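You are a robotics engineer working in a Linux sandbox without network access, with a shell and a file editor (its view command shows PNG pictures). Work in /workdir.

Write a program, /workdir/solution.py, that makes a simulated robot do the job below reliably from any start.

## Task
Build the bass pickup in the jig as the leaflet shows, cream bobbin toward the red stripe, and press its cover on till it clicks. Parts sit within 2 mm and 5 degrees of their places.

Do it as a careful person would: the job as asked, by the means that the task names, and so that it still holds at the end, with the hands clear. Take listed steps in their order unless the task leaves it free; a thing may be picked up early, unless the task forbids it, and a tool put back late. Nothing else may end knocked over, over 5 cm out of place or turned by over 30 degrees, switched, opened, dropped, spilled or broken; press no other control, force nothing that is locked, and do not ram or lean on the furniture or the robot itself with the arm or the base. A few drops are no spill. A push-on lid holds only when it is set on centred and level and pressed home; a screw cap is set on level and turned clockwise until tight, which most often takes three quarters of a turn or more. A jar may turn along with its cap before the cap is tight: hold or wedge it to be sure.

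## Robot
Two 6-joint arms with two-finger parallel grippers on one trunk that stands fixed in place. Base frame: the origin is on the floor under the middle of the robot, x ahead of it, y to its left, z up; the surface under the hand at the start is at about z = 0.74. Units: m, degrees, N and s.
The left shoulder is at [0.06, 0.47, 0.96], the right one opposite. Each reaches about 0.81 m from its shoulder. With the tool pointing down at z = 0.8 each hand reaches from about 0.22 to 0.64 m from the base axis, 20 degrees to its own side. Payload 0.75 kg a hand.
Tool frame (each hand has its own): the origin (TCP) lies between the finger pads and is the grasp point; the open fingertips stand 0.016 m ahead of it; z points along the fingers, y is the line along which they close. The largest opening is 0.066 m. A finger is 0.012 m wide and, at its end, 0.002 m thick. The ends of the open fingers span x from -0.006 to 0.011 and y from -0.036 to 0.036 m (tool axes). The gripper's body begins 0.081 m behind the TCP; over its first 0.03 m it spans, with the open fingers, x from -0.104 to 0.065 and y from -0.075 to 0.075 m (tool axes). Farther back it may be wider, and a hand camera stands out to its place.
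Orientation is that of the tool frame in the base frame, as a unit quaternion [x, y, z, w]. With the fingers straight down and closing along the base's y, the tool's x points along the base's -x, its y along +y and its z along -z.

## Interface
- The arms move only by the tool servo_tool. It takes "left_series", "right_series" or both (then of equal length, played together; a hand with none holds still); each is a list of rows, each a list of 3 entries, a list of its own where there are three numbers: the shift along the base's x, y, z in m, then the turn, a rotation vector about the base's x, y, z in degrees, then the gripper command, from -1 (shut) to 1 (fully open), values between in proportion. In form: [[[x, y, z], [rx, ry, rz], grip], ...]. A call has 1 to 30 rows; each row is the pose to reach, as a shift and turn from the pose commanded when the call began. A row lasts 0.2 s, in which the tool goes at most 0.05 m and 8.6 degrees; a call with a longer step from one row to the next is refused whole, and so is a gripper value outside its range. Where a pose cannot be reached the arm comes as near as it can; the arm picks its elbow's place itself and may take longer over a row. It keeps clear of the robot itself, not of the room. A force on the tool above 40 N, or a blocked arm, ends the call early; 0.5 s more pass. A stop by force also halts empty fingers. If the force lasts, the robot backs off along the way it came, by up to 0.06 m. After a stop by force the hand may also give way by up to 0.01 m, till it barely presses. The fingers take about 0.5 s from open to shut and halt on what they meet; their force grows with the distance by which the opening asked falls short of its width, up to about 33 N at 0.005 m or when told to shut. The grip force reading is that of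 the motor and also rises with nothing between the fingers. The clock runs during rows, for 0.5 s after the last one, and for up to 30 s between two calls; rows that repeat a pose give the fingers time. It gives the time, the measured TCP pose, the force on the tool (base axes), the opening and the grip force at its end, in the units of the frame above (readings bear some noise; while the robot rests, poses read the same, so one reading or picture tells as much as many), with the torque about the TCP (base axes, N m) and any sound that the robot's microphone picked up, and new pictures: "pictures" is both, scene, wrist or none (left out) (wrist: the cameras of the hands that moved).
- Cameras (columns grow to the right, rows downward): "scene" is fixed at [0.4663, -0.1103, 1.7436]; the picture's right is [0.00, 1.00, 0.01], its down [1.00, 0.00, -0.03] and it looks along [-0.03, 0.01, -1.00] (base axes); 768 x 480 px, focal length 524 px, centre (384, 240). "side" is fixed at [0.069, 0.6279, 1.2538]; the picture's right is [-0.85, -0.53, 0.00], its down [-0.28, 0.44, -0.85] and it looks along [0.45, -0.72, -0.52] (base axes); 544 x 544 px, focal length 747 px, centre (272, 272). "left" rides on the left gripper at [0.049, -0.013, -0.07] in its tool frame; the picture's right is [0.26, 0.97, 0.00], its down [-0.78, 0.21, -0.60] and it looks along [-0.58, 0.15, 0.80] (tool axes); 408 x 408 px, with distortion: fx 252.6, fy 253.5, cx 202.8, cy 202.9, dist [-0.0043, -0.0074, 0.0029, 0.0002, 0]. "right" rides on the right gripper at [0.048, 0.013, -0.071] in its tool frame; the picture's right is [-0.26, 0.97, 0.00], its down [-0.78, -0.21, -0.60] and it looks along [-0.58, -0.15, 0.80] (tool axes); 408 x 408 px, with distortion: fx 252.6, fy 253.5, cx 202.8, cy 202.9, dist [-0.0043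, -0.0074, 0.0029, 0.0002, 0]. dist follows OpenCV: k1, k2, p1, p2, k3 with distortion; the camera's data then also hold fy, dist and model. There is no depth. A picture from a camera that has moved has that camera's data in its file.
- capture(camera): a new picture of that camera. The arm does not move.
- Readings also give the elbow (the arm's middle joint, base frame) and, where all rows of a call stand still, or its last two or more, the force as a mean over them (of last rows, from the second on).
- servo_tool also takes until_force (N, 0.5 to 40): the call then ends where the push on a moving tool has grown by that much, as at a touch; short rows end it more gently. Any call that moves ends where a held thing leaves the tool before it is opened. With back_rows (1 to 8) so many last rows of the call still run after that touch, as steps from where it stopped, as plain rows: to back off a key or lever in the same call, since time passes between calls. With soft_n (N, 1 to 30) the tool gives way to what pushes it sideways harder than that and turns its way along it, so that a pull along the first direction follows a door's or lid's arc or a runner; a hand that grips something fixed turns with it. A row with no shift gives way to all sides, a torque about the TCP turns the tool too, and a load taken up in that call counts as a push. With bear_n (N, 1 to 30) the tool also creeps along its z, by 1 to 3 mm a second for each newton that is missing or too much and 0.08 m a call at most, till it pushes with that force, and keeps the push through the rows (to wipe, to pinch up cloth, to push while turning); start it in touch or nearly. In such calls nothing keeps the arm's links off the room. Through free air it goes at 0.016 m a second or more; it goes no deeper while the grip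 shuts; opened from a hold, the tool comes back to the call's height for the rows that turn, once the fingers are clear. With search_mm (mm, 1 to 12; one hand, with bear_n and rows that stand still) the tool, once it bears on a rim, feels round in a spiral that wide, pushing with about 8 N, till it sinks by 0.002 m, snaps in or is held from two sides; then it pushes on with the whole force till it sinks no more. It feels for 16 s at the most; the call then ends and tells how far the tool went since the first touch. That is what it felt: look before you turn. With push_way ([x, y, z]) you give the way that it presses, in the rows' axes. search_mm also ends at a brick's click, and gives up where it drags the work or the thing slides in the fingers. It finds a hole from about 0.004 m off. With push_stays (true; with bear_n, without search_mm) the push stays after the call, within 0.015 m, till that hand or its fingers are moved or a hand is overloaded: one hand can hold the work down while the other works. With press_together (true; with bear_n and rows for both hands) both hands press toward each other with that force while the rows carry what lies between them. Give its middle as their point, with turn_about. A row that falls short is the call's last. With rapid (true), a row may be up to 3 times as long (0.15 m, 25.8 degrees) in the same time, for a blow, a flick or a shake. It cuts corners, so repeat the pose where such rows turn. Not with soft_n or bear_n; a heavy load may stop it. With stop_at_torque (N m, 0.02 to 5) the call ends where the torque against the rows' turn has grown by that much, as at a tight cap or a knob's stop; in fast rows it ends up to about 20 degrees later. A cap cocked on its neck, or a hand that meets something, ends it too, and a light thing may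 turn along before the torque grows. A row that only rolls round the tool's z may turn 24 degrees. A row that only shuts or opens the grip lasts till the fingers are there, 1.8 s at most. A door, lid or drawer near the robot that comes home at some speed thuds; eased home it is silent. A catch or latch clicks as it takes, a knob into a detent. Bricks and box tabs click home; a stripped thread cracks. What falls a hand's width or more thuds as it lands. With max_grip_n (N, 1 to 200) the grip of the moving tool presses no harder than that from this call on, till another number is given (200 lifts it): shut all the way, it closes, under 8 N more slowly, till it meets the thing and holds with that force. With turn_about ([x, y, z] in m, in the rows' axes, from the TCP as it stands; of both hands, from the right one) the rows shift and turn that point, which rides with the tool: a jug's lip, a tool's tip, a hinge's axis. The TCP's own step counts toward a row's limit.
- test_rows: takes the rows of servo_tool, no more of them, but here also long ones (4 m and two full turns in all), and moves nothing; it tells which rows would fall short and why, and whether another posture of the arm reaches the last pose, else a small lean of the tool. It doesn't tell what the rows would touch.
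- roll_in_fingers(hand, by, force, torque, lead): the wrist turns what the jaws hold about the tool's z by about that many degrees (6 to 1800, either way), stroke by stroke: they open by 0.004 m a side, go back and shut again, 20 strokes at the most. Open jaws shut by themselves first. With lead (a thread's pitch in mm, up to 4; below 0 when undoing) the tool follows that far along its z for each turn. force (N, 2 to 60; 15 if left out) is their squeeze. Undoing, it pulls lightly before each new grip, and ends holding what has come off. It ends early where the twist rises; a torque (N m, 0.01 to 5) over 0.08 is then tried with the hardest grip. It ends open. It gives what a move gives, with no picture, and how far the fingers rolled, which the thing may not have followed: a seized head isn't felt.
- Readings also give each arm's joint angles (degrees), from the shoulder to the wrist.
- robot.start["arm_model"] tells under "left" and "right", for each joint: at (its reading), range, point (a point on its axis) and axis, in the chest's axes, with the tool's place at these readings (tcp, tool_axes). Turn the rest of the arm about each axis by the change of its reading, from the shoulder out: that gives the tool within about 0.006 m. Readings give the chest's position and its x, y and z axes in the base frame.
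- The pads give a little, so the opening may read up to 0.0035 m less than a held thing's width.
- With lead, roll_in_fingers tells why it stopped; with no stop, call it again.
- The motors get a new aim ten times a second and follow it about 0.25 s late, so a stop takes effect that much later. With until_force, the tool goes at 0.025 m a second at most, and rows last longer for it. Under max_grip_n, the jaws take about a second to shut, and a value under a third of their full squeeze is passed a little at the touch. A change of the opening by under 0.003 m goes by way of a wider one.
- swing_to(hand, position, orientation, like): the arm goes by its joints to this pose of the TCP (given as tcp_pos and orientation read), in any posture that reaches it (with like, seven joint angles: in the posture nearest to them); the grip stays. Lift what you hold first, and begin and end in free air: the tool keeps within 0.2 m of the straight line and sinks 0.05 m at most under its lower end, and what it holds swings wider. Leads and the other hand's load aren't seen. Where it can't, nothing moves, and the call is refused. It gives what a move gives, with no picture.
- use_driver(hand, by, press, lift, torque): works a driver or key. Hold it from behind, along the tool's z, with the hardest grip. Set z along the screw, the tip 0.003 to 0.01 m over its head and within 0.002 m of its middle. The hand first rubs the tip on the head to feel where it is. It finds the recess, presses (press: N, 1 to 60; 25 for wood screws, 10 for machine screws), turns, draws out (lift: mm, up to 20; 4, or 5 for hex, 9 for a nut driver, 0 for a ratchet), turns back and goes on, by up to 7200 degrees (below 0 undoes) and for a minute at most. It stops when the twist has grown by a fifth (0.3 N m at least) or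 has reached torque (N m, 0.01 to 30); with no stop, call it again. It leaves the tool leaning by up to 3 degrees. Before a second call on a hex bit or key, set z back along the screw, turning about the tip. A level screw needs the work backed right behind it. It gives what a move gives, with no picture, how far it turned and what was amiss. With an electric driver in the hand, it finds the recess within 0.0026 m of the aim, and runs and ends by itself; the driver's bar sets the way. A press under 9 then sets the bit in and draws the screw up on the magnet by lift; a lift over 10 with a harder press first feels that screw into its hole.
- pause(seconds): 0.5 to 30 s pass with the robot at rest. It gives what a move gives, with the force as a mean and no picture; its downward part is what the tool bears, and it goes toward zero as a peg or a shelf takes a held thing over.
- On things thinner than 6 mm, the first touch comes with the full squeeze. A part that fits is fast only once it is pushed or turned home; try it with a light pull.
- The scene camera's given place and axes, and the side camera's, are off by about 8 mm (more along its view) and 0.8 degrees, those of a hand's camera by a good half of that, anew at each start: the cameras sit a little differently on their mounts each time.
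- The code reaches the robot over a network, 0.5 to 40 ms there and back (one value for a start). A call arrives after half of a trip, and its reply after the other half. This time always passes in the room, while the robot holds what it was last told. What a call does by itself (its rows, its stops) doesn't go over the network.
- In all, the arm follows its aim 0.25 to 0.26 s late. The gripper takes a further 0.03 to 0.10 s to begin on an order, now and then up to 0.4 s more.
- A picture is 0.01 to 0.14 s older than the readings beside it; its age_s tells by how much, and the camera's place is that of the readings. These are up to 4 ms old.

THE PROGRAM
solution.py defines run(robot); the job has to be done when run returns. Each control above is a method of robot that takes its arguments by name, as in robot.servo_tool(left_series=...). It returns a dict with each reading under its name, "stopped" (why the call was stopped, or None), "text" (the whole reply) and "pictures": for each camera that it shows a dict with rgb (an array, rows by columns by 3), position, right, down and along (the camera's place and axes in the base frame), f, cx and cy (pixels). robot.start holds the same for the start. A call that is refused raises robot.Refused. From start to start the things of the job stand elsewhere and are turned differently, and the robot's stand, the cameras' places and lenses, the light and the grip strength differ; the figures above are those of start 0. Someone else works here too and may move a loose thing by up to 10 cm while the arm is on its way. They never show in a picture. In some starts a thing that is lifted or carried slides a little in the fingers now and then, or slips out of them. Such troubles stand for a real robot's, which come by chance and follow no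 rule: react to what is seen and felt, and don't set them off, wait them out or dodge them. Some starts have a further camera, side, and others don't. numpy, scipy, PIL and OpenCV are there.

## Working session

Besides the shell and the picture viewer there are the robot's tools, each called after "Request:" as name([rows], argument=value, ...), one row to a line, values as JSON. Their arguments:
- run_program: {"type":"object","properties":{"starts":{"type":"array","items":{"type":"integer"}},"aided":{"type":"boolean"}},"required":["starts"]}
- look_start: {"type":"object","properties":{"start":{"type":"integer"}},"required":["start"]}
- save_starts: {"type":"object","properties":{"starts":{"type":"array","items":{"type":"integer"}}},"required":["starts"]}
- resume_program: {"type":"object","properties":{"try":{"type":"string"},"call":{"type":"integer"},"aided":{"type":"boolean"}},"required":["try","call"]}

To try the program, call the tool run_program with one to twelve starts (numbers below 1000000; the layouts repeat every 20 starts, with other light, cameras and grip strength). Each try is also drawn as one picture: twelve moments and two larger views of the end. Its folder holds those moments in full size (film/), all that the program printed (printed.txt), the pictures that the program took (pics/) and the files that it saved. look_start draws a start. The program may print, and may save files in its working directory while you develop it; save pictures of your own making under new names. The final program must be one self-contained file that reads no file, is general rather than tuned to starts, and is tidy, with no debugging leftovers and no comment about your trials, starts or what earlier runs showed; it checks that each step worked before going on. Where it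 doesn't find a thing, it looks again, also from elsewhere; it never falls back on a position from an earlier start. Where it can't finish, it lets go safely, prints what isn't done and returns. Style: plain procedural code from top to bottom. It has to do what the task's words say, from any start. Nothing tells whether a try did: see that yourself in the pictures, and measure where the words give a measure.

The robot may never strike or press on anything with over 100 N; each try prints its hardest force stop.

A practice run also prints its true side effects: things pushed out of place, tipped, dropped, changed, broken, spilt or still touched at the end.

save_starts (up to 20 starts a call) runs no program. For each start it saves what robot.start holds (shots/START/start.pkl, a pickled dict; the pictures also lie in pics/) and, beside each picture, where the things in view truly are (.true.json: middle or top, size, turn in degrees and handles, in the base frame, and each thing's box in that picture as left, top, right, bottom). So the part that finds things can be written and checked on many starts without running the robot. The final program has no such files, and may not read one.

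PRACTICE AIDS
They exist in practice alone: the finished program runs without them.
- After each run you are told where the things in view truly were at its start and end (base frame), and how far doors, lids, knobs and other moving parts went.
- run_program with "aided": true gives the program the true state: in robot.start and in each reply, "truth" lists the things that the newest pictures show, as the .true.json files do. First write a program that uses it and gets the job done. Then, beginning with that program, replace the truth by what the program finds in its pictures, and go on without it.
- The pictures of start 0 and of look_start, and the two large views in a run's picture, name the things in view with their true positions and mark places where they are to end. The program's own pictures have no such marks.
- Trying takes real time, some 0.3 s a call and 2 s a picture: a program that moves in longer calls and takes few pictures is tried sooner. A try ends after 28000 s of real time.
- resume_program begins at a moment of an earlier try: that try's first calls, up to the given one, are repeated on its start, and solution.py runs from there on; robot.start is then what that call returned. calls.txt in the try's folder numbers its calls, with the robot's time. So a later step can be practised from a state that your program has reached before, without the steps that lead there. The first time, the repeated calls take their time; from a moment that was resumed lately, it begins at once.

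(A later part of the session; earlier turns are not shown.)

```bash
cd /workdir && cat src/f_motion.py src/g_look.py
```

```text
# ---------------------------------------------------------------- moving the arms

cell = SimpleNamespace()

DOWN = spin(1, 180)
TIP = np.array([3.5, 0.0, 15.9])
WIDE = 66.0
TRAVEL_HEIGHT = TABLE + 85
CHEST_FRONT = 175.0

# A joint rests while its command leads it by REST_LEAD, give or take its SLACK.
REST_LEAD = np.array([0.0, -1.15, -0.4, 0.0, 0.0, 0.0])
SLACK = np.array([0.14, 1.15, 0.55, 0.16, 0.29, 0.22])


class Trouble(Exception):
    """A step went wrong."""


class Lost(Trouble):
    """A thing has to be looked for anew."""


def make_arm(hand):
    mount = {"right": (48.0, 12.8, -70.7, -25.63, -33.39, 100.81), "left": (48.0, -12.7, -71.6, -31.12, -23.96, 72.44)}
    return SimpleNamespace(hand=hand, mount=from_six(mount[hand]), offsets=np.zeros(6), base=np.zeros(3),
                           bias=np.zeros(6), opening=WIDE, command=None, in_step=False, parked=False,
                           held=None, hold=None, span=None)


def true_pose(arm, joints):
    return shift(*arm.base) @ link_frames(arm.hand, joints + arm.offsets)[-1]


def read_joints(arm, tool):
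    """What the joints read when the tool truly is at this pose."""
    return joints_for(arm.hand, shift(*-arm.base) @ tool) - arm.offsets


def tip_of(tool):
    return apply(tool, TIP)


def tip_gap(goal, tool):
    return gap(goal @ shift(*TIP), tool @ shift(*TIP))


def tip_slopes(hand, joints):
    """How the fingertips shift and turn for a degree of each joint."""
    frames = link_frames(hand, joints)
    axes = [frame[:3, axis] for frame, axis in zip(frames, JOINT_AXES)]
    return np.array([np.r_[np.radians(np.cross(axis, tip_of(frames[-1]) - frame[:3, 3])), axis]
                     for frame, axis in zip(frames, axes)]).T


def damped_solve(slopes, error, weights, damping):
    slopes, error = slopes * np.array(weights)[:, None], error * weights
    return np.linalg.solve(slopes.T @ slopes + np.eye(6) * damping, slopes.T @ error)


def note_reply(reply):
    """Keeps a reply, and the joint angles that best agree with its coarse angles and its noisy tool pose."""
    cell.reply = reply
    cell.clicked |= any("heard" in line and ("snap" in line or "click" in line) for line in reply["text"].splitlines())
    for hand, arm in cell.arms.items():
        read = shift(*np.array(reply[hand + "_tcp_pos"]) * 1000)
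        read[:3, :3] = Rotation.from_quat(reply[hand + "_orientation"]).as_matrix()
        coarse = mirrored(hand, np.delete(reply[hand + "_joint angles"], 2))
        arm.joints = coarse + damped_solve(tip_slopes(hand, coarse), tip_gap(read, link_frames(hand, coarse)[-1]), np.ones(6), 5)
        arm.tool = true_pose(arm, arm.joints)
        arm.width = reply[hand + "_width"] * 1000
    dbg_reply(reply)  #DBG


def lose_step(arm):
    """The robot's own command is no longer known: take it to be where the arm would rest."""
    arm.command, arm.in_step = link_frames(arm.hand, arm.joints + REST_LEAD)[-1], False


def play(arm, poses, **options):
    """Commands these poses (as the motors count), with rows between where a step is too long."""
    rows = [arm.command]
    for pose in poses:
        last, way = rows[-1], gap(pose, rows[-1])
        count = int(max(norm(way[:3]) / 48, norm(way[3:]) / 8.3)) + 1
        rows += [moved(last, way * (i + 1) / count) for i in range(count)]
    for first in range(1, len(rows), 20):
        ways = [gap(row, arm.command) for row in rows[first:first + 20]]
        series = [[(way[:3] / 1000).tolist(), way[3:].tolist(), float(arm.opening / 33 - 1)] for way in ways]
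        arm.command = rows[first:first + 20][-1]
        note_reply(cell.robot.servo_tool(**{arm.hand + "_series": series}, **options))
        if cell.reply["stopped"] or "out of reach" in cell.reply["text"]:
            lose_step(arm)
            raise Trouble(f"the {arm.hand} arm {(cell.reply['stopped'] or 'fell short').split(';')[0]}")


def set_opening(arm, opening, **options):
    arm.opening = min(opening, WIDE)
    play(arm, [arm.command], **options)


def regain_step(arm):
    """An absolute move, in free air, after which the robot's command is known again."""
    try:
        note_reply(cell.robot.swing_to(hand=arm.hand, position=(arm.command[:3, 3] / 1000).tolist(),
                                       orientation=Rotation.from_matrix(arm.command[:3, :3]).as_quat().tolist(),
                                       like=list(cell.reply[arm.hand + "_joint angles"])))
        arm.in_step = True
    except cell.robot.Refused:
        arm.in_step = False
        dbg_print("swing refused")  #DBG


def glide(arm, stops, pace=40.0):
    """Goes through true tool poses without feedback, each joint led by its slack."""
    poses, joints, height = [], arm.joints, tip_of(arm.tool)[2]
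    arm.bias *= 0.5
    for stop in stops:
        way = read_joints(arm, stop) - joints
        span = gap(stop, true_pose(arm, joints))
        count = int(max(norm(span[:3]) / pace, norm(span[3:]) / 7, abs(way).max() / 9)) + 1
        lead = REST_LEAD + arm.bias + SLACK * np.clip(way / 0.2, -1, 1)
        for share in np.arange(1, count + 1) / count:
            between = joints + share * way
            dip = height + share * (tip_of(stop)[2] - height) - tip_of(true_pose(arm, between))[2]
            poses.append(shift(z=max(dip, 0)) @ link_frames(arm.hand, between + lead)[-1])
        joints, height = joints + way, tip_of(stop)[2]
    play(arm, poses)


def raised(tool, height=TRAVEL_HEIGHT):
    return shift(z=max(height - tip_of(tool)[2], 0)) @ tool


def travel(arm, goal):
    """Up, across and down to a pose, with the other arm out of the way."""
    for other in cell.arms.values():
        if other is not arm:
            park(other)
    arm.parked = False
    cross(arm, goal)


def cross(arm, goal):
    height = carrying_height(arm, goal) if arm.held else TRAVEL_HEIGHT
    stops = [raised(arm.tool, height)] if tip_of(arm.tool)[2] < height - 3 else []
    if not arm.in_step:
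        glide(arm, stops)
        regain_step(arm)
        stops = []
    if tip_of(goal)[2] < height - 3:
        stops.append(raised(goal, height))
    glide(arm, [stop for stop in stops for _ in range(2)] + [goal])


def park(arm):
    if not arm.parked:
        side = SIDE[arm.hand]
        cross(arm, flat(255, -400 * side, TABLE + 240, 0) @ DOWN)
        arm.parked = True


def tip_error(arm, goal):
    return tip_gap(goal, arm.tool)


def steer(arm, goal, bear=None):
    """One step of feedback toward a true tool pose. With bear, the shoulder's command leads by that much instead.

    The large joints stick too much for small corrections, so the wrist makes those.
    """
    step = read_joints(arm, goal) - arm.joints
    if abs(step).max() < 2:
        stuck = abs(step[:3]) < (0.2, 0.12 * (bear is None), 0.35)
        step = 0.7 * damped_solve(tip_slopes(arm.hand, arm.joints + arm.offsets), tip_error(arm, goal),
                                  (1, 1, 0.3, 0.5, 0.5, 0.7), 0.01 + np.r_[stuck * (30, 1e4, 1e4), 0, 0, 0])
    lead = REST_LEAD + arm.bias + SLACK * (0.7, 1, 1, 0.7, 0.7, 0.7) * np.clip(step / 0.15, -1, 1) + step
    if bear is not None:
        lead[1] = bear
    before = arm.joints
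    play(arm, [link_frames(arm.hand, before + lead)[-1]])
    lag = np.clip(before + step - arm.joints, -0.3, 0.3) * (1, 2 * (bear is None), 1, 1, 1, 1)
    arm.bias = np.clip(arm.bias + 0.3 * lag, -1.0, 1.0)
    dbg_steer(arm, goal, step, lead, before)  #DBG


def height_over(arm, goal):
    return -tip_error(arm, goal)[2]


def miss_of(arm, goal, half_length):
    """How far aside the fingertips, or the ends of what they hold, would end if the shoulder alone took them to the goal's height."""
    error, swing = tip_error(arm, goal), tip_slopes(arm.hand, arm.joints + arm.offsets)[:, 1]
    error = error - swing * error[2] / swing[2]
    return np.hypot(norm(error[:2]), np.radians(error[5]) * half_length)


def settle(arm, goal, within, heights, half_length=10.0, tries=14):
    """Steers in free air till the fingertips are lined up with the goal, and between two heights over it."""
    for _ in range(tries):
        level = heights[0] < height_over(arm, goal) < heights[1] and norm(tip_error(arm, goal)[3:5]) < 0.8 + within
        if level and miss_of(arm, goal, half_length) < within:
            return True
        swing = tip_slopes(arm.hand, arm.joints + arm.offsets)[:3, 1]
        steer(arm, shift(*swing / swing[2] * np.mean(heights)) @ goal, REST_LEAD[1] if level else None)
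    return False


def lower(arm, goal, bear=0.6):
    """Lets the fingertips sink to the goal's height or till they rest on something. Gives the height that is left."""
    lead = -0.35
    while height_over(arm, goal) > 0 and lead < bear + 0.2:
        height = height_over(arm, goal)
        steer(arm, shift(z=max(height - 1.5, 0)) @ goal, min(lead, bear))
        lead += 0.25 if height - height_over(arm, goal) < 0.4 else 0.01
    return height_over(arm, goal)


def wiggle(arm, frame):
    """Rubs the held thing lightly to and fro in the plane of a frame, so that it can drop into its place."""
    slopes, poses = tip_slopes(arm.hand, arm.joints + arm.offsets), []
    for i in range(1, 19):
        way = frame[:3, :3] @ (1.8 * np.sin(np.radians(20 * i)), 0.9 * np.sin(np.radians(80 * i)), 0)
        step = damped_solve(slopes, np.r_[way, 0, 0, 0.5 * np.sin(np.radians(50 * i))],
                            (1, 1, 0, 0, 0, 1), (1e4, 1e4, 1e4, 0.01, 0.01, 0.01))
        lead = REST_LEAD + arm.bias + step + 1.4 * SLACK * np.clip(step / 0.2, -1, 1)
        lead[1] = 0.25
        poses.append(link_frames(arm.hand, arm.joints + lead)[-1])
    play(arm, poses)


def carrying_height(arm, goal):
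    """The height of the fingertips at which the hand and what it holds clear all that is on the way."""
    body = np.vstack([BODY, TIP, apply(arm.hold, box_corners(0, 0, *arm.held.shape.size))])
    way = [true_pose(arm, joints) for joints in np.linspace(arm.joints, read_joints(arm, goal), 16)]
    points = np.array([apply(tool, body) - (0, 0, tip_of(tool)[2]) for tool in way])
    others = [thing for thing in cell.things if thing is not arm.held]
    return TABLE + 15 + (np.maximum(heights_at(points, others, 35), 20) - points[..., 2]).max()


# ---------------------------------------------------------------- looking and calibrating

COUNTS = {"jig": 1, "holder": 1, "cover": 1, "rack": 1, "base plate": 1, "cream bobbin": 1, "spacer": 2,
          "ferrite bar": 1, "black bobbin": 1, "silver pole": 5, "gold pole": 5}
OVERVIEW_POSTURES = ((40, 25, 85, -40, 80, -90), (20, 35, 65, 10, 110, -5), (0, 35, 70, 25, 105, 20),
                     (30, 40, 55, 35, 100, 40), (20, 40, 55, 40, 75, 75), (25, 10, 105, 40, 55, 85))


def things_of(kind):
    return [thing for thing in cell.things if thing.kind == kind]


def hull_of(thing):
    return apply(thing.pose, box_corners(0, 0, *thing.shape.size))


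def heights_at(points, things, margin=0.0):
    """The height over the table of the tallest of these things within a margin of each point."""
    heights = np.zeros(points.shape[:-1])
    for thing in things:
        for *outline, height in thing.shape.solids:
            near = outside(points[..., :2], thing.pose, *outline) < margin
            heights[near] = np.maximum(heights[near], thing.pose[2, 3] + height - TABLE)
    return heights


def posed(view):
    """The view from where the calibration puts it, with the fingers masked."""
    arm = view.arm
    view.pose, view.hidden = true_pose(arm, view.joints) @ arm.mount, 0 * view.hidden
    return behind(view, [apply(inv(arm.mount), hull) for hull in finger_hulls(view.width)])


def hand_view(arm):
    """A picture by the hand's camera, taken once the arm is at rest."""
    note_reply(cell.robot.pause(seconds=0.5))
    view = make_view(cell.robot.capture(camera=arm.hand)["pictures"][arm.hand])
    dbg_count()  #DBG
    view.arm, view.joints, view.width = arm, arm.joints, arm.width
    return posed(view)


def strain(hand, tool):
    """How awkward a tool pose is for an arm; infinite where it can't be reached, or meets the robot's chest."""
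    if tool[2, 2] > -0.6:
        return np.inf
    joints = read_joints(cell.arms[hand], tool)
    if (joints < JOINT_LOW).any() or (joints > JOINT_HIGH).any() or apply(tool, BODY)[:, 0].min() < CHEST_FRONT:
        return np.inf
    return max(50 - joints[2], 0) ** 2 / 150 + max(30 - joints[4], 0) ** 2 / 100


def floors_for(kind, anywhere):
    """A map of the heights at which a thing of this kind may rest, -1 where it can't or where others look like it."""
    floors, small = np.where(cell.ground, 0, -1), SHAPES[kind].round
    for thing in sorted(cell.things, key=lambda thing: hull_of(thing)[:, 2].max()):
        near = outside(MAP, thing.pose, 0, 0, *thing.shape.size[:2]) < (3 if small or anywhere else 8)
        if thing.kind == "rack":
            floors[near] = RAIL_TOP
        elif anywhere and thing.state != "loose" and not thing.shape.round:
            floors[near] = 2 * round((hull_of(thing)[:, 2].max() - TABLE) / 2)
        elif small or not anywhere:
            floors[near] = -1
    if small:
        floors[heights_at(MAP, things_of("jig"), 3) > JIG_TOP + 2] = -1
    return floors


def vantages(arm, point, distance):
    """Reachable tool poses from which the hand's camera looks at a point, the steepest first."""
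    poses = []
    for lean in (35, 20, 5):
        for yaw in range(-120, 121, 20):
            tool = spin(2, yaw) @ spin(1, lean) @ DOWN
            tool = shift(*point - apply(tool @ arm.mount, (0, -0.2 * distance, distance))) @ tool
            if strain(arm.hand, tool) < 2 and tip_of(tool)[2] > TRAVEL_HEIGHT and leaflet_room(tool) > 30:
                poses.append(tool)
    return poses


def survey(view_sets, kinds, anywhere=False, around=None):
    """Finds anew the loose things of these kinds, or only those around a point.

    The views of a set agree well enough to be blended.
    """
    close = around is not None
    centre, radius = (around[:2], 40) if close else ((0, 0), np.inf)
    cell.things = [thing for thing in cell.things
                   if thing.state != "loose" or thing.kind not in kinds or norm(thing.pose[:2, 3] - centre) > radius]
    for kind in (kind for kind in kinds if len(things_of(kind)) < COUNTS[kind]):
        floors, spot = floors_for(kind, anywhere and kind != "rack"), spot_poles if SHAPES[kind].round else spot_parts
        floors[norm(MAP - centre, axis=2) > radius + 8] = -1
        spotted = [thing for views in view_sets for floor in np.unique(floors[floors >= 0])
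                   for thing in spot(views, kind, floor, floors == floor)]
        for thing in spotted:
            thing.score -= 0.1 * sum(shape is thing.shape and norm(place - thing.pose[:3, 3]) < 12 for shape, place in cell.misses)
        dbg_spotted(spotted)  #DBG
        for thing in sorted(spotted, key=lambda thing: -thing.score):
            alone = all(outside(thing.pose[:2, 3], other.pose, 0, 0, *other.shape.size[:2]) > 9 for other in things_of(kind))
            if thing.score > (0.5 if close else 0.35) and alone and len(things_of(kind)) < COUNTS[kind]:
                thing.sure = close or "pole" not in kind or (thing.shape.round and thing.score > 0.8)
                cell.things.append(thing)
    dbg_survey(view_sets, kinds)  #DBG


def look_closer(thing):
    """Looks at a doubtful thing from three sides, and finds anew what is there."""
    point, eyes, views = thing.pose[:3, 3], [], []
    arm = min(cell.arms.values(), key=lambda arm: norm(point - shoulder(arm.hand)))
    tools, arm.opening = vantages(arm, point, 190) or vantages(arm, point, 280), WIDE
    for _ in tools[:3]:
        travel(arm, max(tools, key=lambda tool: min((norm(gap(tool @ arm.mount, eye)[:3]) for eye in eyes), default=0)))
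        views.append(hand_view(arm))
        eyes.append(views[-1].pose)
    survey([views] if views else [], [thing.kind], anywhere=True, around=point)
    if not any(other.shape is thing.shape and norm(other.pose[:3, 3] - point) < 12 for other in cell.things):
        cell.misses.append((thing.shape, point))


def overviews():
    """Views of the whole table by both hands. After trouble they are taken from somewhat other places."""
    views = []
    for arm in sorted(cell.arms.values(), key=lambda arm: arm.parked):
        arm.opening = WIDE
        for joints in OVERVIEW_POSTURES:
            joints = joints + min(cell.troubles, 1) * cell.chance.uniform(-1, 1, 6) * (4, 0, 0, 4, 4, 15)
            travel(arm, link_frames(arm.hand, mirrored(arm.hand, joints))[-1])
            views.append(hand_view(arm))
    return views


def find_fingers(arm, views):
    """Sets the camera's place on the hand by the open fingers' outline."""
    fingers, mounts = finger_shape(WIDE), []
    for view in views:
        view.hidden[:] = 0
        guesses = [sweep(view, fingers, inv(arm.mount) @ shift(z=z), 12) for z in (-10, -5, 0, 5, 10)]
        match = max((fit(view, fingers, guess, (6, 6, 6, 0.6, 0.6, 0.6), (10, 6, 4, 2.5)) for guess in guesses),
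                    key=lambda match: match.found)
        dbg_fit("fingers", view, [(fingers, match.pose)], match)  #DBG
        if match.share > 0.6:
            mounts.append(to_six(inv(match.pose)))
    if not mounts:
        raise Trouble(f"the {arm.hand} hand's camera doesn't show the fingers")
    arm.mount = from_six(np.median(mounts, 0))


def sight_marks(views, marks, radius):
    """Each mark that a view shows well, as (view, mark, its pose in the camera's frame, the root of its weight).

    The holder also matches fairly when one hole off, and the jig's faint edges tell little from afar.
    """
    sightings = []
    for view in map(posed, views):
        for mark in marks:
            guess = inv(view.pose) @ mark.pose
            distance = norm(guess[:3, 3])
            if in_sight(view, pixels(view, apply(guess, mark.shape.edges[:, :3]))).mean() < 0.6 or distance > 430:
                continue
            guess = sweep(view, mark.shape, guess, radius, np.linspace(-radius, radius, 7) / 6)
            match = max((fit(view, mark.shape, guess @ shift(HOLDER_PITCH * i), (20, 20, 20, 6, 6, 6), (8, 6, 4, 3, 2.5, 2))
                         for i in ((0, -1, 1) if mark.kind == "holder" else (0,))), key=merit)
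            dbg_fit("cal", view, [(mark.shape, match.pose)], match)  #DBG
            if match.share > 0.72 and match.found > 75:
                spread = match.spread * (25 if mark.kind == "jig" and distance > 250 else 1)
                spread += np.diag(np.square([0.2, 0.2, 0.2, 0.05, 0.05, 0.05]))
                sightings.append((view, mark, match.pose, np.linalg.cholesky(inv(spread)).T))
    return sightings


def solve_calibration(sightings, marks):
    """Fits both arms' joint offsets, and the marks' places, to all that the hands' cameras saw of the marks."""
    arms = list(cell.arms.values())
    places = [flat(*mark.pose[:2, 3], TABLE, yaw_of(mark.pose)) for mark in marks]
    doubt = np.r_[[0.7, 0.4, 0.4, 3, 3, 3, 7, 4, 3] * len(arms), [30, 30, 5] * len(marks)]

    def misses(values):
        for arm, own in zip(arms, values[:18].reshape(2, 9)):
            arm.offsets, arm.base = own[:6], own[6:]
        for mark, place, (x, y, yaw) in zip(marks, places, values[18:].reshape(-1, 3)):
            mark.pose = place @ flat(x, y, 0, yaw)
        return np.concatenate([values / doubt] + [
            root @ to_six(inv(true_pose(view.arm, view.joints) @ view.arm.mount @ seen) @ mark.pose)
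            for view, mark, seen, root in sightings])

    values = np.zeros(len(doubt))
    for loss in ("soft_l1", "cauchy"):
        values = least_squares(misses, values, loss=loss, f_scale=3.0, x_scale=doubt, ftol=1e-4).x
    misses(values)
    for arm in arms:
        arm.tool = true_pose(arm, arm.joints)


def close_views(arm, marks, views):
    """Views of the marks from postures as unlike as can be."""
    used, taken = [view.joints for view in views if view.arm is arm], []
    for mark in marks * 2:
        poses = vantages(arm, mark.pose[:3, 3], 190) or vantages(arm, mark.pose[:3, 3], 280)
        if poses:
            travel(arm, max(poses, key=lambda tool: norm((joints_for(arm.hand, tool) - used) * (1, 2, 1, 1, 1.5, 0.4), axis=1).min()))
            used.append(arm.joints)
            taken.append(hand_view(arm))
    return taken


def calibrate():
    """Calibrates both arms on the large things that lie flat on the table. Gives the views that it took."""
    views = overviews()
    for arm in cell.arms.values():
        find_fingers(arm, [view for view in views if view.arm is arm])
    survey([[posed(view)] for view in views], ("jig", "holder", "cover"))
    marks = list(cell.things)
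    if not things_of("jig"):
        raise Trouble("the jig isn't in sight")
    solve_calibration(sight_marks(views, marks, 55), marks)
    spot_surroundings([posed(view) for view in views])
    for arm in sorted(cell.arms.values(), key=lambda arm: arm.parked):
        views += close_views(arm, marks, views)
    for radius in (35, 10):
        sightings = sight_marks(views, marks, radius)
        solve_calibration(sightings, marks)
    dbg_cal(sightings, marks)  #DBG
    left, right = ([mark.kind for view, mark, *_ in sightings if view.arm is arm] for arm in cell.arms.values())
    if min(len(left), len(right)) < 3 or not set(left) & set(right):
        raise Trouble("the arms couldn't be calibrated")
    for mark in things_of("jig") + things_of("holder"):
        mark.state = "fixed"
    return [posed(view) for view in views]
```

```bash
cd /workdir && cat src/h_plan.py src/i_handle.py
```

```text
# ---------------------------------------------------------------- choosing grasps

BODY = np.array([(x, y, z) for x in np.linspace(-108, 70, 10) for y in np.linspace(-78, 78, 9) for z in (-76, -130)]
                + [(x, y, z) for x, z in ((68, -55), (82, -75)) for y in (-38, -19, 0, 19, 38)] + [(0, 0, -HAND)])
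LEEWAY = 9.0


def finger_points(opening):
    return np.array([(3.5 + across * (5 + 0.28 * back) - 0.08 * back, side * (opening / 2 + y), 15.9 - back)
                     for back in (0, 3, 6, 10, 15, 20, 27, 35, 45, 60) for across in (-1, -0.5, 0, 0.5, 1)
                     for y in (0.1 * back, 2 + 0.43 * back) for side in (1, -1)])


def leaflet_room(tool):
    x, y, z = apply(tool, np.vstack([BODY, TIP])).T
    foot, low, high = cell.leaflet
    return np.maximum.reduce([0.58 * (z - TABLE) - 0.81 * (x - foot), low - y, y - high]).min()


def room(tool, opening, thing):
    """The least distance from the hand to all that it must not touch."""
    fingers, body = apply(tool, finger_points(opening)), apply(tool, BODY) - (0, 0, 3)
    beside = np.maximum(body[:, 2] - TABLE - 70, np.minimum(body[:, 1] - cell.sides[0], cell.sides[1] + 120 - body[:, 1]) + 30)
    least = min(leaflet_room(tool) - 4, body[:, 2].min() - TABLE, beside.min())
    points = np.vstack([fingers, body[body[:, 2] < TABLE + 60]])
    for other in cell.things:
        if other is not thing and other.state in ("loose", "fixed") and norm(gap(other.pose, tool)[:2]) < 300:
            for x, y, length, width, height in other.shape.solids:
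                local = apply(inv(other.pose), points) - (x, y, 0)
                least = min(least, np.maximum(np.max(abs(local[:, :2]) - (length / 2, width / 2), 1),
                                              local[:, 2] - height + 3).min())
    return least


def make_grasp(thing, turn, lean, cost=0.0, along=0.0, roll=0.0):
    """A way to hold a thing: the tool's pose in its frame, and the span between the fingers.

    Lean lifts the camera over the thing. Roll is about its length, and needs an approach from farther back.
    """
    height = (thing.shape.size[2] / 2 + 0.5 if roll else thing.shape.grip_height) + 5 * abs(np.sin(np.radians(lean)))
    pose = shift(along, 0, height) @ spin(2, turn) @ spin(0, roll) @ spin(1, lean) @ DOWN @ shift(*-TIP)
    return SimpleNamespace(pose=pose, span=thing.shape.size[1], back=abs(roll) / 2, cost=cost, passing=False)


def grasps_of(thing):
    """All the ways to hold a thing, the best first. After trouble, chance has a say, so that other ways are tried."""
    if thing.shape.round:
        grasps = [make_grasp(thing, turn, lean, abs(lean - 10) / 15)
                  for turn in range(0, 360, 15) for lean in (-15, 0, 10, 20, 27, 33, 38)]
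    elif "pole" in thing.kind:
        grasps = [make_grasp(thing, turn, lean, abs(lean) / 30) for turn in (0, 180) for lean in (-42, -20, 0, 15, 27, 38)]
    else:
        best = {"base plate": 0, "spacer": 3, "ferrite bar": 3, "cover": 7}.get(thing.kind, 12)
        grasps = [make_grasp(thing, turn, lean, abs(lean - best) / (6 + best) + abs(along) / 8 + abs(roll) / 2, along, roll)
                  for turn in (0, 180) for lean in (-20, -10, 0, 3, 7, 12, 18, 24, 29, 34) for along in (0, -10, 10, -20, 20)
                  for roll in ((0, -10, 10, -19, 19) if "bobbin" in thing.kind else (0,))]
    if thing.kind == "cover":
        grasps += [SimpleNamespace(pose=shift(y=y) @ grasp.pose, span=4.4, back=0, cost=grasp.cost + 5, passing=True)
                   for grasp in grasps for y in (-22, 22)]
    for grasp in grasps:
        grasp.cost += cell.chance.uniform(0, 1.5 * max(cell.troubles - 1, 0))
    return sorted(grasps, key=lambda grasp: grasp.cost)


def grasp_cost(arm, thing, pose, grasp):
    tool = pose @ grasp.pose
    cost = strain(arm.hand, tool)
    if cost < np.inf:
        clear = room(tool, grasp.span + LEEWAY, thing)
        cost = max(cost, strain(arm.hand, raised(tool))) + 6 / clear if clear > 1 else np.inf
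    return cost


def either_way(thing, pose):
    return [pose @ spin(2, turn) for turn in range(0, 360, 15 if thing.shape.round else 180)]


def pickups(thing, pose):
    """The ways to pick a thing up at a pose, the cheapest first, each as (cost, arm, grasp)."""
    ways = [(grasp.cost + grasp_cost(arm, thing, pose, grasp), arm, grasp)
            for grasp in grasps_of(thing) for arm in cell.arms.values()]
    return sorted((way for way in ways if way[0] < np.inf), key=lambda way: way[0])


def best_carry(thing, ways, ends):
    """The cheapest of these pickups that can take a thing to one of the ends: (cost, arm, grasp, end)."""
    best = (np.inf, None, None, None)
    for cost, arm, grasp in ways:
        for end in ends if cost < best[0] else []:
            if cost + strain(arm.hand, end @ grasp.pose) < best[0]:
                best = min(best, (cost + grasp_cost(arm, thing, end, grasp), arm, grasp, end), key=lambda way: way[0])
    return best


def resting_places(thing, count):
    """Unlike free places on the table, first those that are roomy and that both arms reach."""
    places, (length, width, _) = [], thing.shape.size
    rim = np.array([(x, y, 0) for x in np.linspace(-length / 2, length / 2, 9) for y in (-width / 2, 0, width / 2)])
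    spots = MAP[30:130:5, ::5][cell.ground[30:130:5, ::5]]
    farthest = np.max([norm(spots - shoulder(hand)[:2], axis=1) for hand in SIDE], 0)
    for yaw in (0,) if thing.shape.round else range(0, 180, 30):
        points = spots[:, None] + apply(spin(2, yaw), rim)[:, :2]
        margins = [points[..., 0] - cell.front - 25, points[..., 1] - cell.sides[0] - 10, cell.sides[1] - 10 - points[..., 1]]
        margins += [outside(points, other.pose, 0, 0, *other.shape.size[:2]) for other in cell.things if other is not thing]
        places += [(40 / min(clear, 45) + np.clip(far - 560, 0, 150) / 25, *spot, yaw)
                   for spot, far, clear in zip(spots, farthest, np.min(margins, (0, 2))) if clear > 8]
    chosen = []
    for _, *place in sorted(places):
        if len(chosen) < count and all(norm(np.subtract(place, other)) > 25 for other in chosen):
            chosen.append(place)
    return [flat(x, y, TABLE, yaw) for x, y, yaw in chosen]


def plan_carry(thing, ends):
    """The next carry toward one of the ends, straight there or to a resting place: (arm, grasp, where to, whether final)."""
    ways = pickups(thing, thing.pose)
    best = (*best_carry(thing, [way for way in ways if not way[2].passing], ends), True)
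    for i, place in enumerate(resting_places(thing, 40) if ways and best[0] > max(12, ways[0][0] + 6) else []):
        if i < 5 or best[0] == np.inf:
            cost, *way = best_carry(thing, ways, either_way(thing, place))
            if cost + 5 < best[0]:
                cost += 5 + best_carry(thing, [way for way in pickups(thing, place) if not way[2].passing], ends)[0]
                best = min(best, (cost, *way, False), key=lambda way: way[0])
    if best[0] == np.inf:
        raise Lost(f"no hand can get at the {thing.kind}")
    dbg_print("plan", thing.kind, round(best[0], 1), best[1].hand, to_six(best[2].pose @ DOWN).round(), to_six(best[3]).round(), best[4])  #DBG
    return best[1:]


# ---------------------------------------------------------------- measuring from close by

RESTING = (3, 3, 0.3, 0.15, 0.15, 3)


def levelled(pose, height):
    return flat(*pose[:2, 3], height, yaw_of(pose))


def fit_rings(view, guess, radius):
    """Fits the face and the chamfer of a pole's top, either of which may show."""
    ticks = np.arange(-radius, radius + 0.1, 0.6)
    matches = [fit(view, POLE_RINGS, guess @ shift(x, y), (1, 1, 0.1, 0.01, 0.01, 0.01), (2, 1.5, 1.5))
               for x in ticks for y in ticks]
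    return max(matches, key=lambda match: np.trace(inv(match.spread[:2, :2])))


def locate(view, thing):
    """Measures a loose thing near where it's thought to be."""
    shape = thing.shape
    if shape.round:
        best = fit(view, shape, sweep(view, shape, inv(view.pose) @ thing.pose, 10), (4, 4, 0.1, 0.01, 0.01, 0.01), (6, 6))
        best.pose, best.share = fit_rings(view, best.pose, 0.6).pose, best.share + 0.15
    else:
        best = seek_part(view, thing, shape)
        if best.share < 0.75 and shape is SHAPES[thing.kind] is not SHAPES_IN_JIG[thing.kind]:
            best = max(best, seek_part(view, thing, SHAPES_IN_JIG[thing.kind]), key=lambda match: match.share)
    dbg_fit("locate " + thing.kind, view, [(shape, best.pose)], best, to_six(inv(thing.pose) @ view.pose @ best.pose))  #DBG
    if best.share < 0.48:
        cell.misses.append((shape, thing.pose[:3, 3]))
        raise Lost(f"the {thing.kind} isn't where it was")
    thing.pose = view.pose @ best.pose


def seek_part(view, thing, shape):
    """The best fit of a loose part near its last pose: resting on what is known, else on the rack or tilted freely."""
    matches = []

    def consider(pose, handicap, *options):
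        matches.append(fit(view, shape, inv(view.pose) @ pose, *options))
        matches[-1].share -= handicap

    def swept(pose):
        return view.pose @ sweep(view, shape, inv(view.pose) @ pose, 12, np.linspace(-6, 6, 5))

    consider(swept(levelled(thing.pose, TABLE + RAIL_TOP)), 0.02, RESTING)
    for i, (x, y) in enumerate(((0, 0), (0, 0), (8, 0), (-8, 0), (0, 8), (0, -8))):
        pose = swept(resting(thing, thing.pose @ shift(x, y)) if i else thing.pose)
        consider(pose, 0.12, (4, 4, 4, 8 if shape.size[1] > 20 else 0.2, 8, 4), (10, 8, 5, 3, 2.5))
        consider(resting(thing, pose), 0, RESTING)
        if matches[-1].share > 0.75:
            break
    return max(matches if thing.kind in ("spacer", "ferrite bar", "base plate") else matches[1:], key=lambda match: match.share)


def showing_part(view, thing, covers, frame):
    """The edges of a thing that the other things don't cover, in some frame."""
    rest = behind(view, [apply(inv(view.pose), hull_of(other)) for other in covers], 1)
    edges, M = SHAPES_IN_JIG[thing.kind].edges, inv(frame) @ thing.pose
    edges = edges[in_sight(rest, pixels(view, apply(inv(view.pose) @ thing.pose, edges[:, :3])))]
    return np.c_[apply(M, edges[:, :3]), edges[:, 3:6] @ M[:3, :3].T, edges[:, 6:]]


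def track(view, *covers):
    """Sets the jig, and then each part in it, to where this view shows them."""
    stack = things_of("jig") + cell.built
    layers = [(thing, stack[i + 1:] + list(covers)) for i, thing in enumerate(stack) if not thing.shape.round]
    jig = stack[0].pose
    whole = make_shape((0, 0, 0), [showing_part(view, thing, above, jig) for thing, above in layers], [])
    guess = inv(view.pose) @ levelled(jig, TABLE)
    match = max((fit(view, whole, start, RESTING, (4, 3, 2, 2)) for start in (guess, sweep(view, whole, guess, 3))), key=merit)
    dbg_fit("track", view, [(whole, match.pose)], match, to_six(inv(guess) @ match.pose))  #DBG
    if match.found < 15 or match.share < 0.4:
        return
    for thing in stack:
        thing.pose = view.pose @ match.pose @ inv(jig) @ thing.pose
    for thing, above in layers[1:]:
        own = make_shape((0, 0, 0), [showing_part(view, thing, above, thing.pose)], [])
        if len(own.edges) > 30:
            match = fit(view, own, inv(view.pose) @ thing.pose, (0.15, 0.15, 0.01, 0.01, 0.01, 0.15), (2.5, 2))
            dbg_print("   own", thing.kind, match.found, match.seen, to_six(inv(thing.pose) @ view.pose @ match.pose)[[0, 1, 5]])  #DBG
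            thing.pose = view.pose @ match.pose


def measure_hold(view):
    """Measures how a thing sits in the fingers just after the pick. A rolled grasp may have squared it to the pads."""
    arm, shape = view.arm, view.arm.held.shape
    guess = inv(arm.mount) @ arm.hold
    if shape.round:
        match = fit_rings(view, guess, 1.2)
    else:
        middle = shift(z=shape.size[2] / 2)
        squared = guess @ middle @ spin(0, np.degrees(np.arctan(arm.hold[1, 2] / arm.hold[1, 1]))) @ inv(middle)
        doubt = (1, 0.7, 1, 3, 3, 1) if shape.size[1] > 20 else (0.3, 0.5, 0.1, 0.1, 0.05, 1)
        match = max((fit(view, shape, start, doubt, (8, 5, 3, 2.5, 2)) for start in (guess, squared)), key=merit)
    dbg_fit("fresh " + arm.held.kind, view, [(shape, match.pose)], match, to_six(inv(guess) @ match.pose))  #DBG
    arm.hold = arm.mount @ match.pose


def measure_slide(view):
    """Measures how far the held thing has slid or pivoted in the fingers' plane since it was last measured.

    A narrow strip shows its depth only faintly, and only one end, so small slides of it aren't believed.
    """
    arm, thing = view.arm, view.arm.held
    guess, shape = inv(arm.mount) @ arm.hold, SHAPES_IN_JIG[thing.kind]
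    narrow = shape.size[1] < 20 and not thing.shape.round
    if thing.shape.round:
        doubt, reaches = (0.3, 0.3, 3, 0.01, 0.01, 0.01), (2, 1.5, 1.5)
        starts = [(x, y, z, 0, 0, 0) for x in (0, -0.7, 0.7) for y in (0, -0.7, 0.7) for z in (0, -4, -8)]
    else:
        doubt, reaches = (0.05, 0.02, 2, 0.1, 3, 0.02) if narrow else (2, 0.3, 2, 1, 3, 0.3), (5, 3, 2.5, 2)
        starts = [(0, 0, z, 0, pitch, 0) for z, pitch in ((0, 0), (-5, 0), (0, 5), (0, -5))]
        starts += [(x, 0, 0, 0, 0, 0) for x in (3, -3) if not narrow]
    match = max((fit(view, shape, guess, doubt, reaches, start) for start in starts),
                key=lambda match: match.merit - 0.006 * norm(match.off))
    dbg_print("   slide", match.off)  #DBG
    if narrow and match.off[2] > -2.3:
        match = fit(view, shape, guess, (0.05, 0.5, 0.05, *doubt[3:]), reaches[1:], match.off * (1, 1, 0, 1, 1, 1))
    dbg_fit("hold " + thing.kind, view, [(shape, match.pose)], match, match.off)  #DBG
    arm.hold = arm.mount @ match.pose
    thing.pose = arm.tool @ arm.hold


def overlook(arm, point, leans):
    """A view with the open fingertips at a point, by the first of these leans that the hand can take."""
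    arm.opening = WIDE
    tools = [flat(*point, yaw_of(arm.tool @ spin(2, 90)) - 90) @ spin(1, lean) @ DOWN @ shift(*-TIP) for lean in leans]
    tools = [tool for tool in tools if strain(arm.hand, tool) < np.inf and room(tool, WIDE, None) > 5]
    glide(arm, tools[:1] or [arm.tool], 15)
    return hand_view(arm)


def inspect(arm, thing, base, place):
    """Measures a part that should be in its place on a base. Gives how far off its corners are, sideways and upward."""
    height = thing.shape.size[2] + 25
    leans = (0, 8, 15, 38) if thing.shape.round else (24, 30, 17, 36, 10, 0)
    view = overlook(arm, apply(base.pose @ place, (0, 0, height)), leans)
    thing.pose = base.pose @ place
    track(view, thing)
    guess, shape = inv(view.pose) @ base.pose @ place, SHAPES_IN_JIG[thing.kind]
    if thing.shape.round:
        match = fit_rings(view, guess, 1.8)
    else:
        doubt = (2, 2, 2, 1.5 if shape.size[1] > 20 else 0.1, 1.5, 2)
        match = max((fit(view, shape, start, doubt) for start in (
            guess, sweep(view, shape, guess @ shift(z=3), 6, np.linspace(-6, 6, 7)))), key=merit)
    dbg_fit("seated " + thing.kind, view, [(shape, match.pose)], match, to_six(inv(guess) @ match.pose))  #DBG
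    if match.share < 0.4:
        raise Lost(f"the {thing.kind} doesn't show in its place")
    thing.pose = view.pose @ match.pose
    corners = box_corners(0, 0, *shape.size)
    off = apply(inv(guess) @ match.pose, corners) - corners
    return norm(off[:, :2], axis=1).max(), off[:, 2].max()


# ---------------------------------------------------------------- picking and placing

SQUEEZE = 25.0


def holds(arm):
    return -2.3 < arm.width + 1 - arm.span < 1 + 0.17 * arm.span


def check_grip(arm):
    if not holds(arm):
        raise Lost(f"the {arm.held.kind} isn't between the fingers")


def pick(arm, thing, grasp):
    arm.opening = WIDE
    travel(arm, thing.pose @ shift(z=40) @ grasp.pose)
    locate(hand_view(arm), thing)
    goal, top = thing.pose @ grasp.pose, thing.shape.size[2] - thing.shape.grip_height
    arm.opening = grasp.span + LEEWAY
    glide(arm, [thing.pose @ shift(z=top + 7) @ grasp.pose @ shift(z=-grasp.back)], 10)
    settle(arm, thing.pose @ shift(z=top) @ grasp.pose @ shift(z=-grasp.back), 1.5, (-1, 8))
    glide(arm, [thing.pose @ shift(z=4) @ grasp.pose], 4)
    if thing.kind == "base plate":
        lower(arm, shift(z=-1.5) @ goal, 0.2)
    else:
        settle(arm, goal, 0.5 if thing.shape.round else 0.8, (-1.3, 1.0) if thing.shape.grip_height > 1 else (-0.3, 1.8))
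    if height_over(arm, goal) > 4.5:
        raise Lost(f"something is in the way of the {thing.kind}")
    set_opening(arm, 0, max_grip_n=SQUEEZE)
    arm.held, arm.hold, arm.span, thing.state = thing, inv(arm.tool) @ thing.pose, grasp.span, "held"
    dbg_print("gripped", arm.width, cell.reply[arm.hand + "_grasp_force"], to_six(grasp.pose @ arm.hold))  #DBG
    arm.hold[1, 3] = inv(grasp.pose)[1, 3]
    if not holds(arm):
        let_go(arm)
        raise Trouble(f"the fingers missed the {thing.kind}")
    glide(arm, [shift(z=15) @ arm.tool], 5)
    if thing.shape is SHAPES[thing.kind]:
        view = hand_view(arm)
        check_grip(arm)
        measure_hold(view)


def let_go(arm):
    thing = arm.held
    thing.pose, thing.state, arm.held = arm.tool @ arm.hold, "loose", None
    steer(arm, arm.tool, REST_LEAD[1])
    set_opening(arm, max(arm.span, arm.width) + LEEWAY)
    glide(arm, [shift(z=25) @ arm.tool], 5)


def set_down(arm, place):
    goal = place @ inv(arm.hold)
    travel(arm, shift(z=25) @ goal)
    check_grip(arm)
    glide(arm, [shift(z=6) @ goal], 6)
    lower(arm, shift(z=-2) @ goal, 0.1)
    let_go(arm)


def aim(arm, base, place):
    """Looks at the held thing and the jig together. Gives the tool pose that puts it into its place on a base."""
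    view = hand_view(arm)
    check_grip(arm)
    measure_slide(view)
    track(view, arm.held)
    return base.pose @ place @ inv(arm.hold)


def insert(arm, base, place, rim, floor):
    """Lowers the held thing into its place on a base, trying again if it catches.

    It meets the rim of its place that far up. The fingers can go down to the floor, a height over the base.
    A pole tilts in the fingers when it catches, so it isn't rubbed in, and is given up sooner.
    """
    thing = arm.held
    travel(arm, shift(z=rim + 22) @ base.pose @ place @ inv(arm.hold))
    goal = aim(arm, base, place)
    glide(arm, [shift(z=rim + 8) @ goal], 6)
    for peck, along in enumerate((0, 0) if thing.shape.round else (0, 0, 1.5, -1.5)):
        settle(arm, shift(z=rim) @ goal, 1.0, (2, 6))
        goal = aim(arm, base, shift(along) @ place)
        spare = max(floor - apply(inv(base.pose) @ goal, finger_points(arm.width))[:, 2].min(), 0.5)
        settle(arm, shift(z=rim) @ goal, 0.35 if thing.shape.size[1] < 20 else 0.45, (1, 4), thing.shape.size[0] / 2, 25)
        left = lower(arm, shift(z=spare) @ goal, 0.3)
        if left > 1.2 and not thing.shape.round:
            dbg_print("wiggle", round(left, 1), tip_error(arm, goal))  #DBG
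            wiggle(arm, base.pose)
            left = lower(arm, shift(z=spare) @ goal, 0.45)
        dbg_print("peck", round(rim, 1), round(spare, 1), round(left, 1), tip_error(arm, goal))  #DBG
        if left < min(1.2 * (peck + 1), 3.6) or cell.clicked:
            return
        glide(arm, [shift(z=max(rim + 3 - spare - left, 4)) @ arm.tool], 4)
    raise Trouble(f"the {thing.kind} doesn't go into its place")


def press(thing, opening, bear):
    """Bears down on a part in the jig with both fingertips, this far apart. Gives the arm that did."""
    ways = [(strain(hand, thing.pose @ grasp) + abs(lean) / 3, arm, grasp) for hand, arm in cell.arms.items()
            for turn in (0, 180) for lean in (0, 5, -5, 10, -10, 20, 30)
            for grasp in [shift(z=thing.shape.size[2] - thing.shape.grip_height) @ make_grasp(thing, turn, lean).pose]
            if room(thing.pose @ grasp, opening, thing) > 2]
    cost, arm, grasp = min(ways, key=lambda way: way[0], default=(np.inf, None, None))
    if cost == np.inf:
        raise Trouble(f"no hand can press on the {thing.kind}")
    goal, arm.opening = thing.pose @ grasp, opening
    travel(arm, shift(z=12) @ goal)
    settle(arm, goal, 0.6, (1.5, 6))
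    lower(arm, shift(z=-20) @ goal, bear)
    dbg_print("pressed", height_over(arm, goal))  #DBG
    steer(arm, arm.tool, REST_LEAD[1])
    glide(arm, [shift(z=25) @ arm.tool], 5)
    return arm


def resting(thing, pose):
    """The pose in which a thing would rest at this place, on whatever is under it."""
    length, width, _ = thing.shape.size
    under = np.array([(x, y, 0) for x in np.linspace(-0.5, 0.5, 35) * length for y in np.linspace(-0.5, 0.5, 13) * width])
    supports = [other for other in cell.things if other.state in ("fixed", "built") or other.kind == "rack"]
    for _ in range(2):
        points = apply(pose, under)
        plane = np.c_[points[:, :2] - pose[:2, 3], np.ones(len(under))]
        a, b, z = linprog((0, 0, 1), -plane, -heights_at(points, supports, -0.8), bounds=[(-0.7, 0.7)] * 2 + [(0, None)]).x
        tilt = np.degrees(np.arctan(np.hypot(a, b))) * np.array([b, -a]) / (np.hypot(a, b) + 1e-9)
        pose = moved(levelled(pose, TABLE + z), (0, 0, 0, *tilt, 0))
    return pose
```

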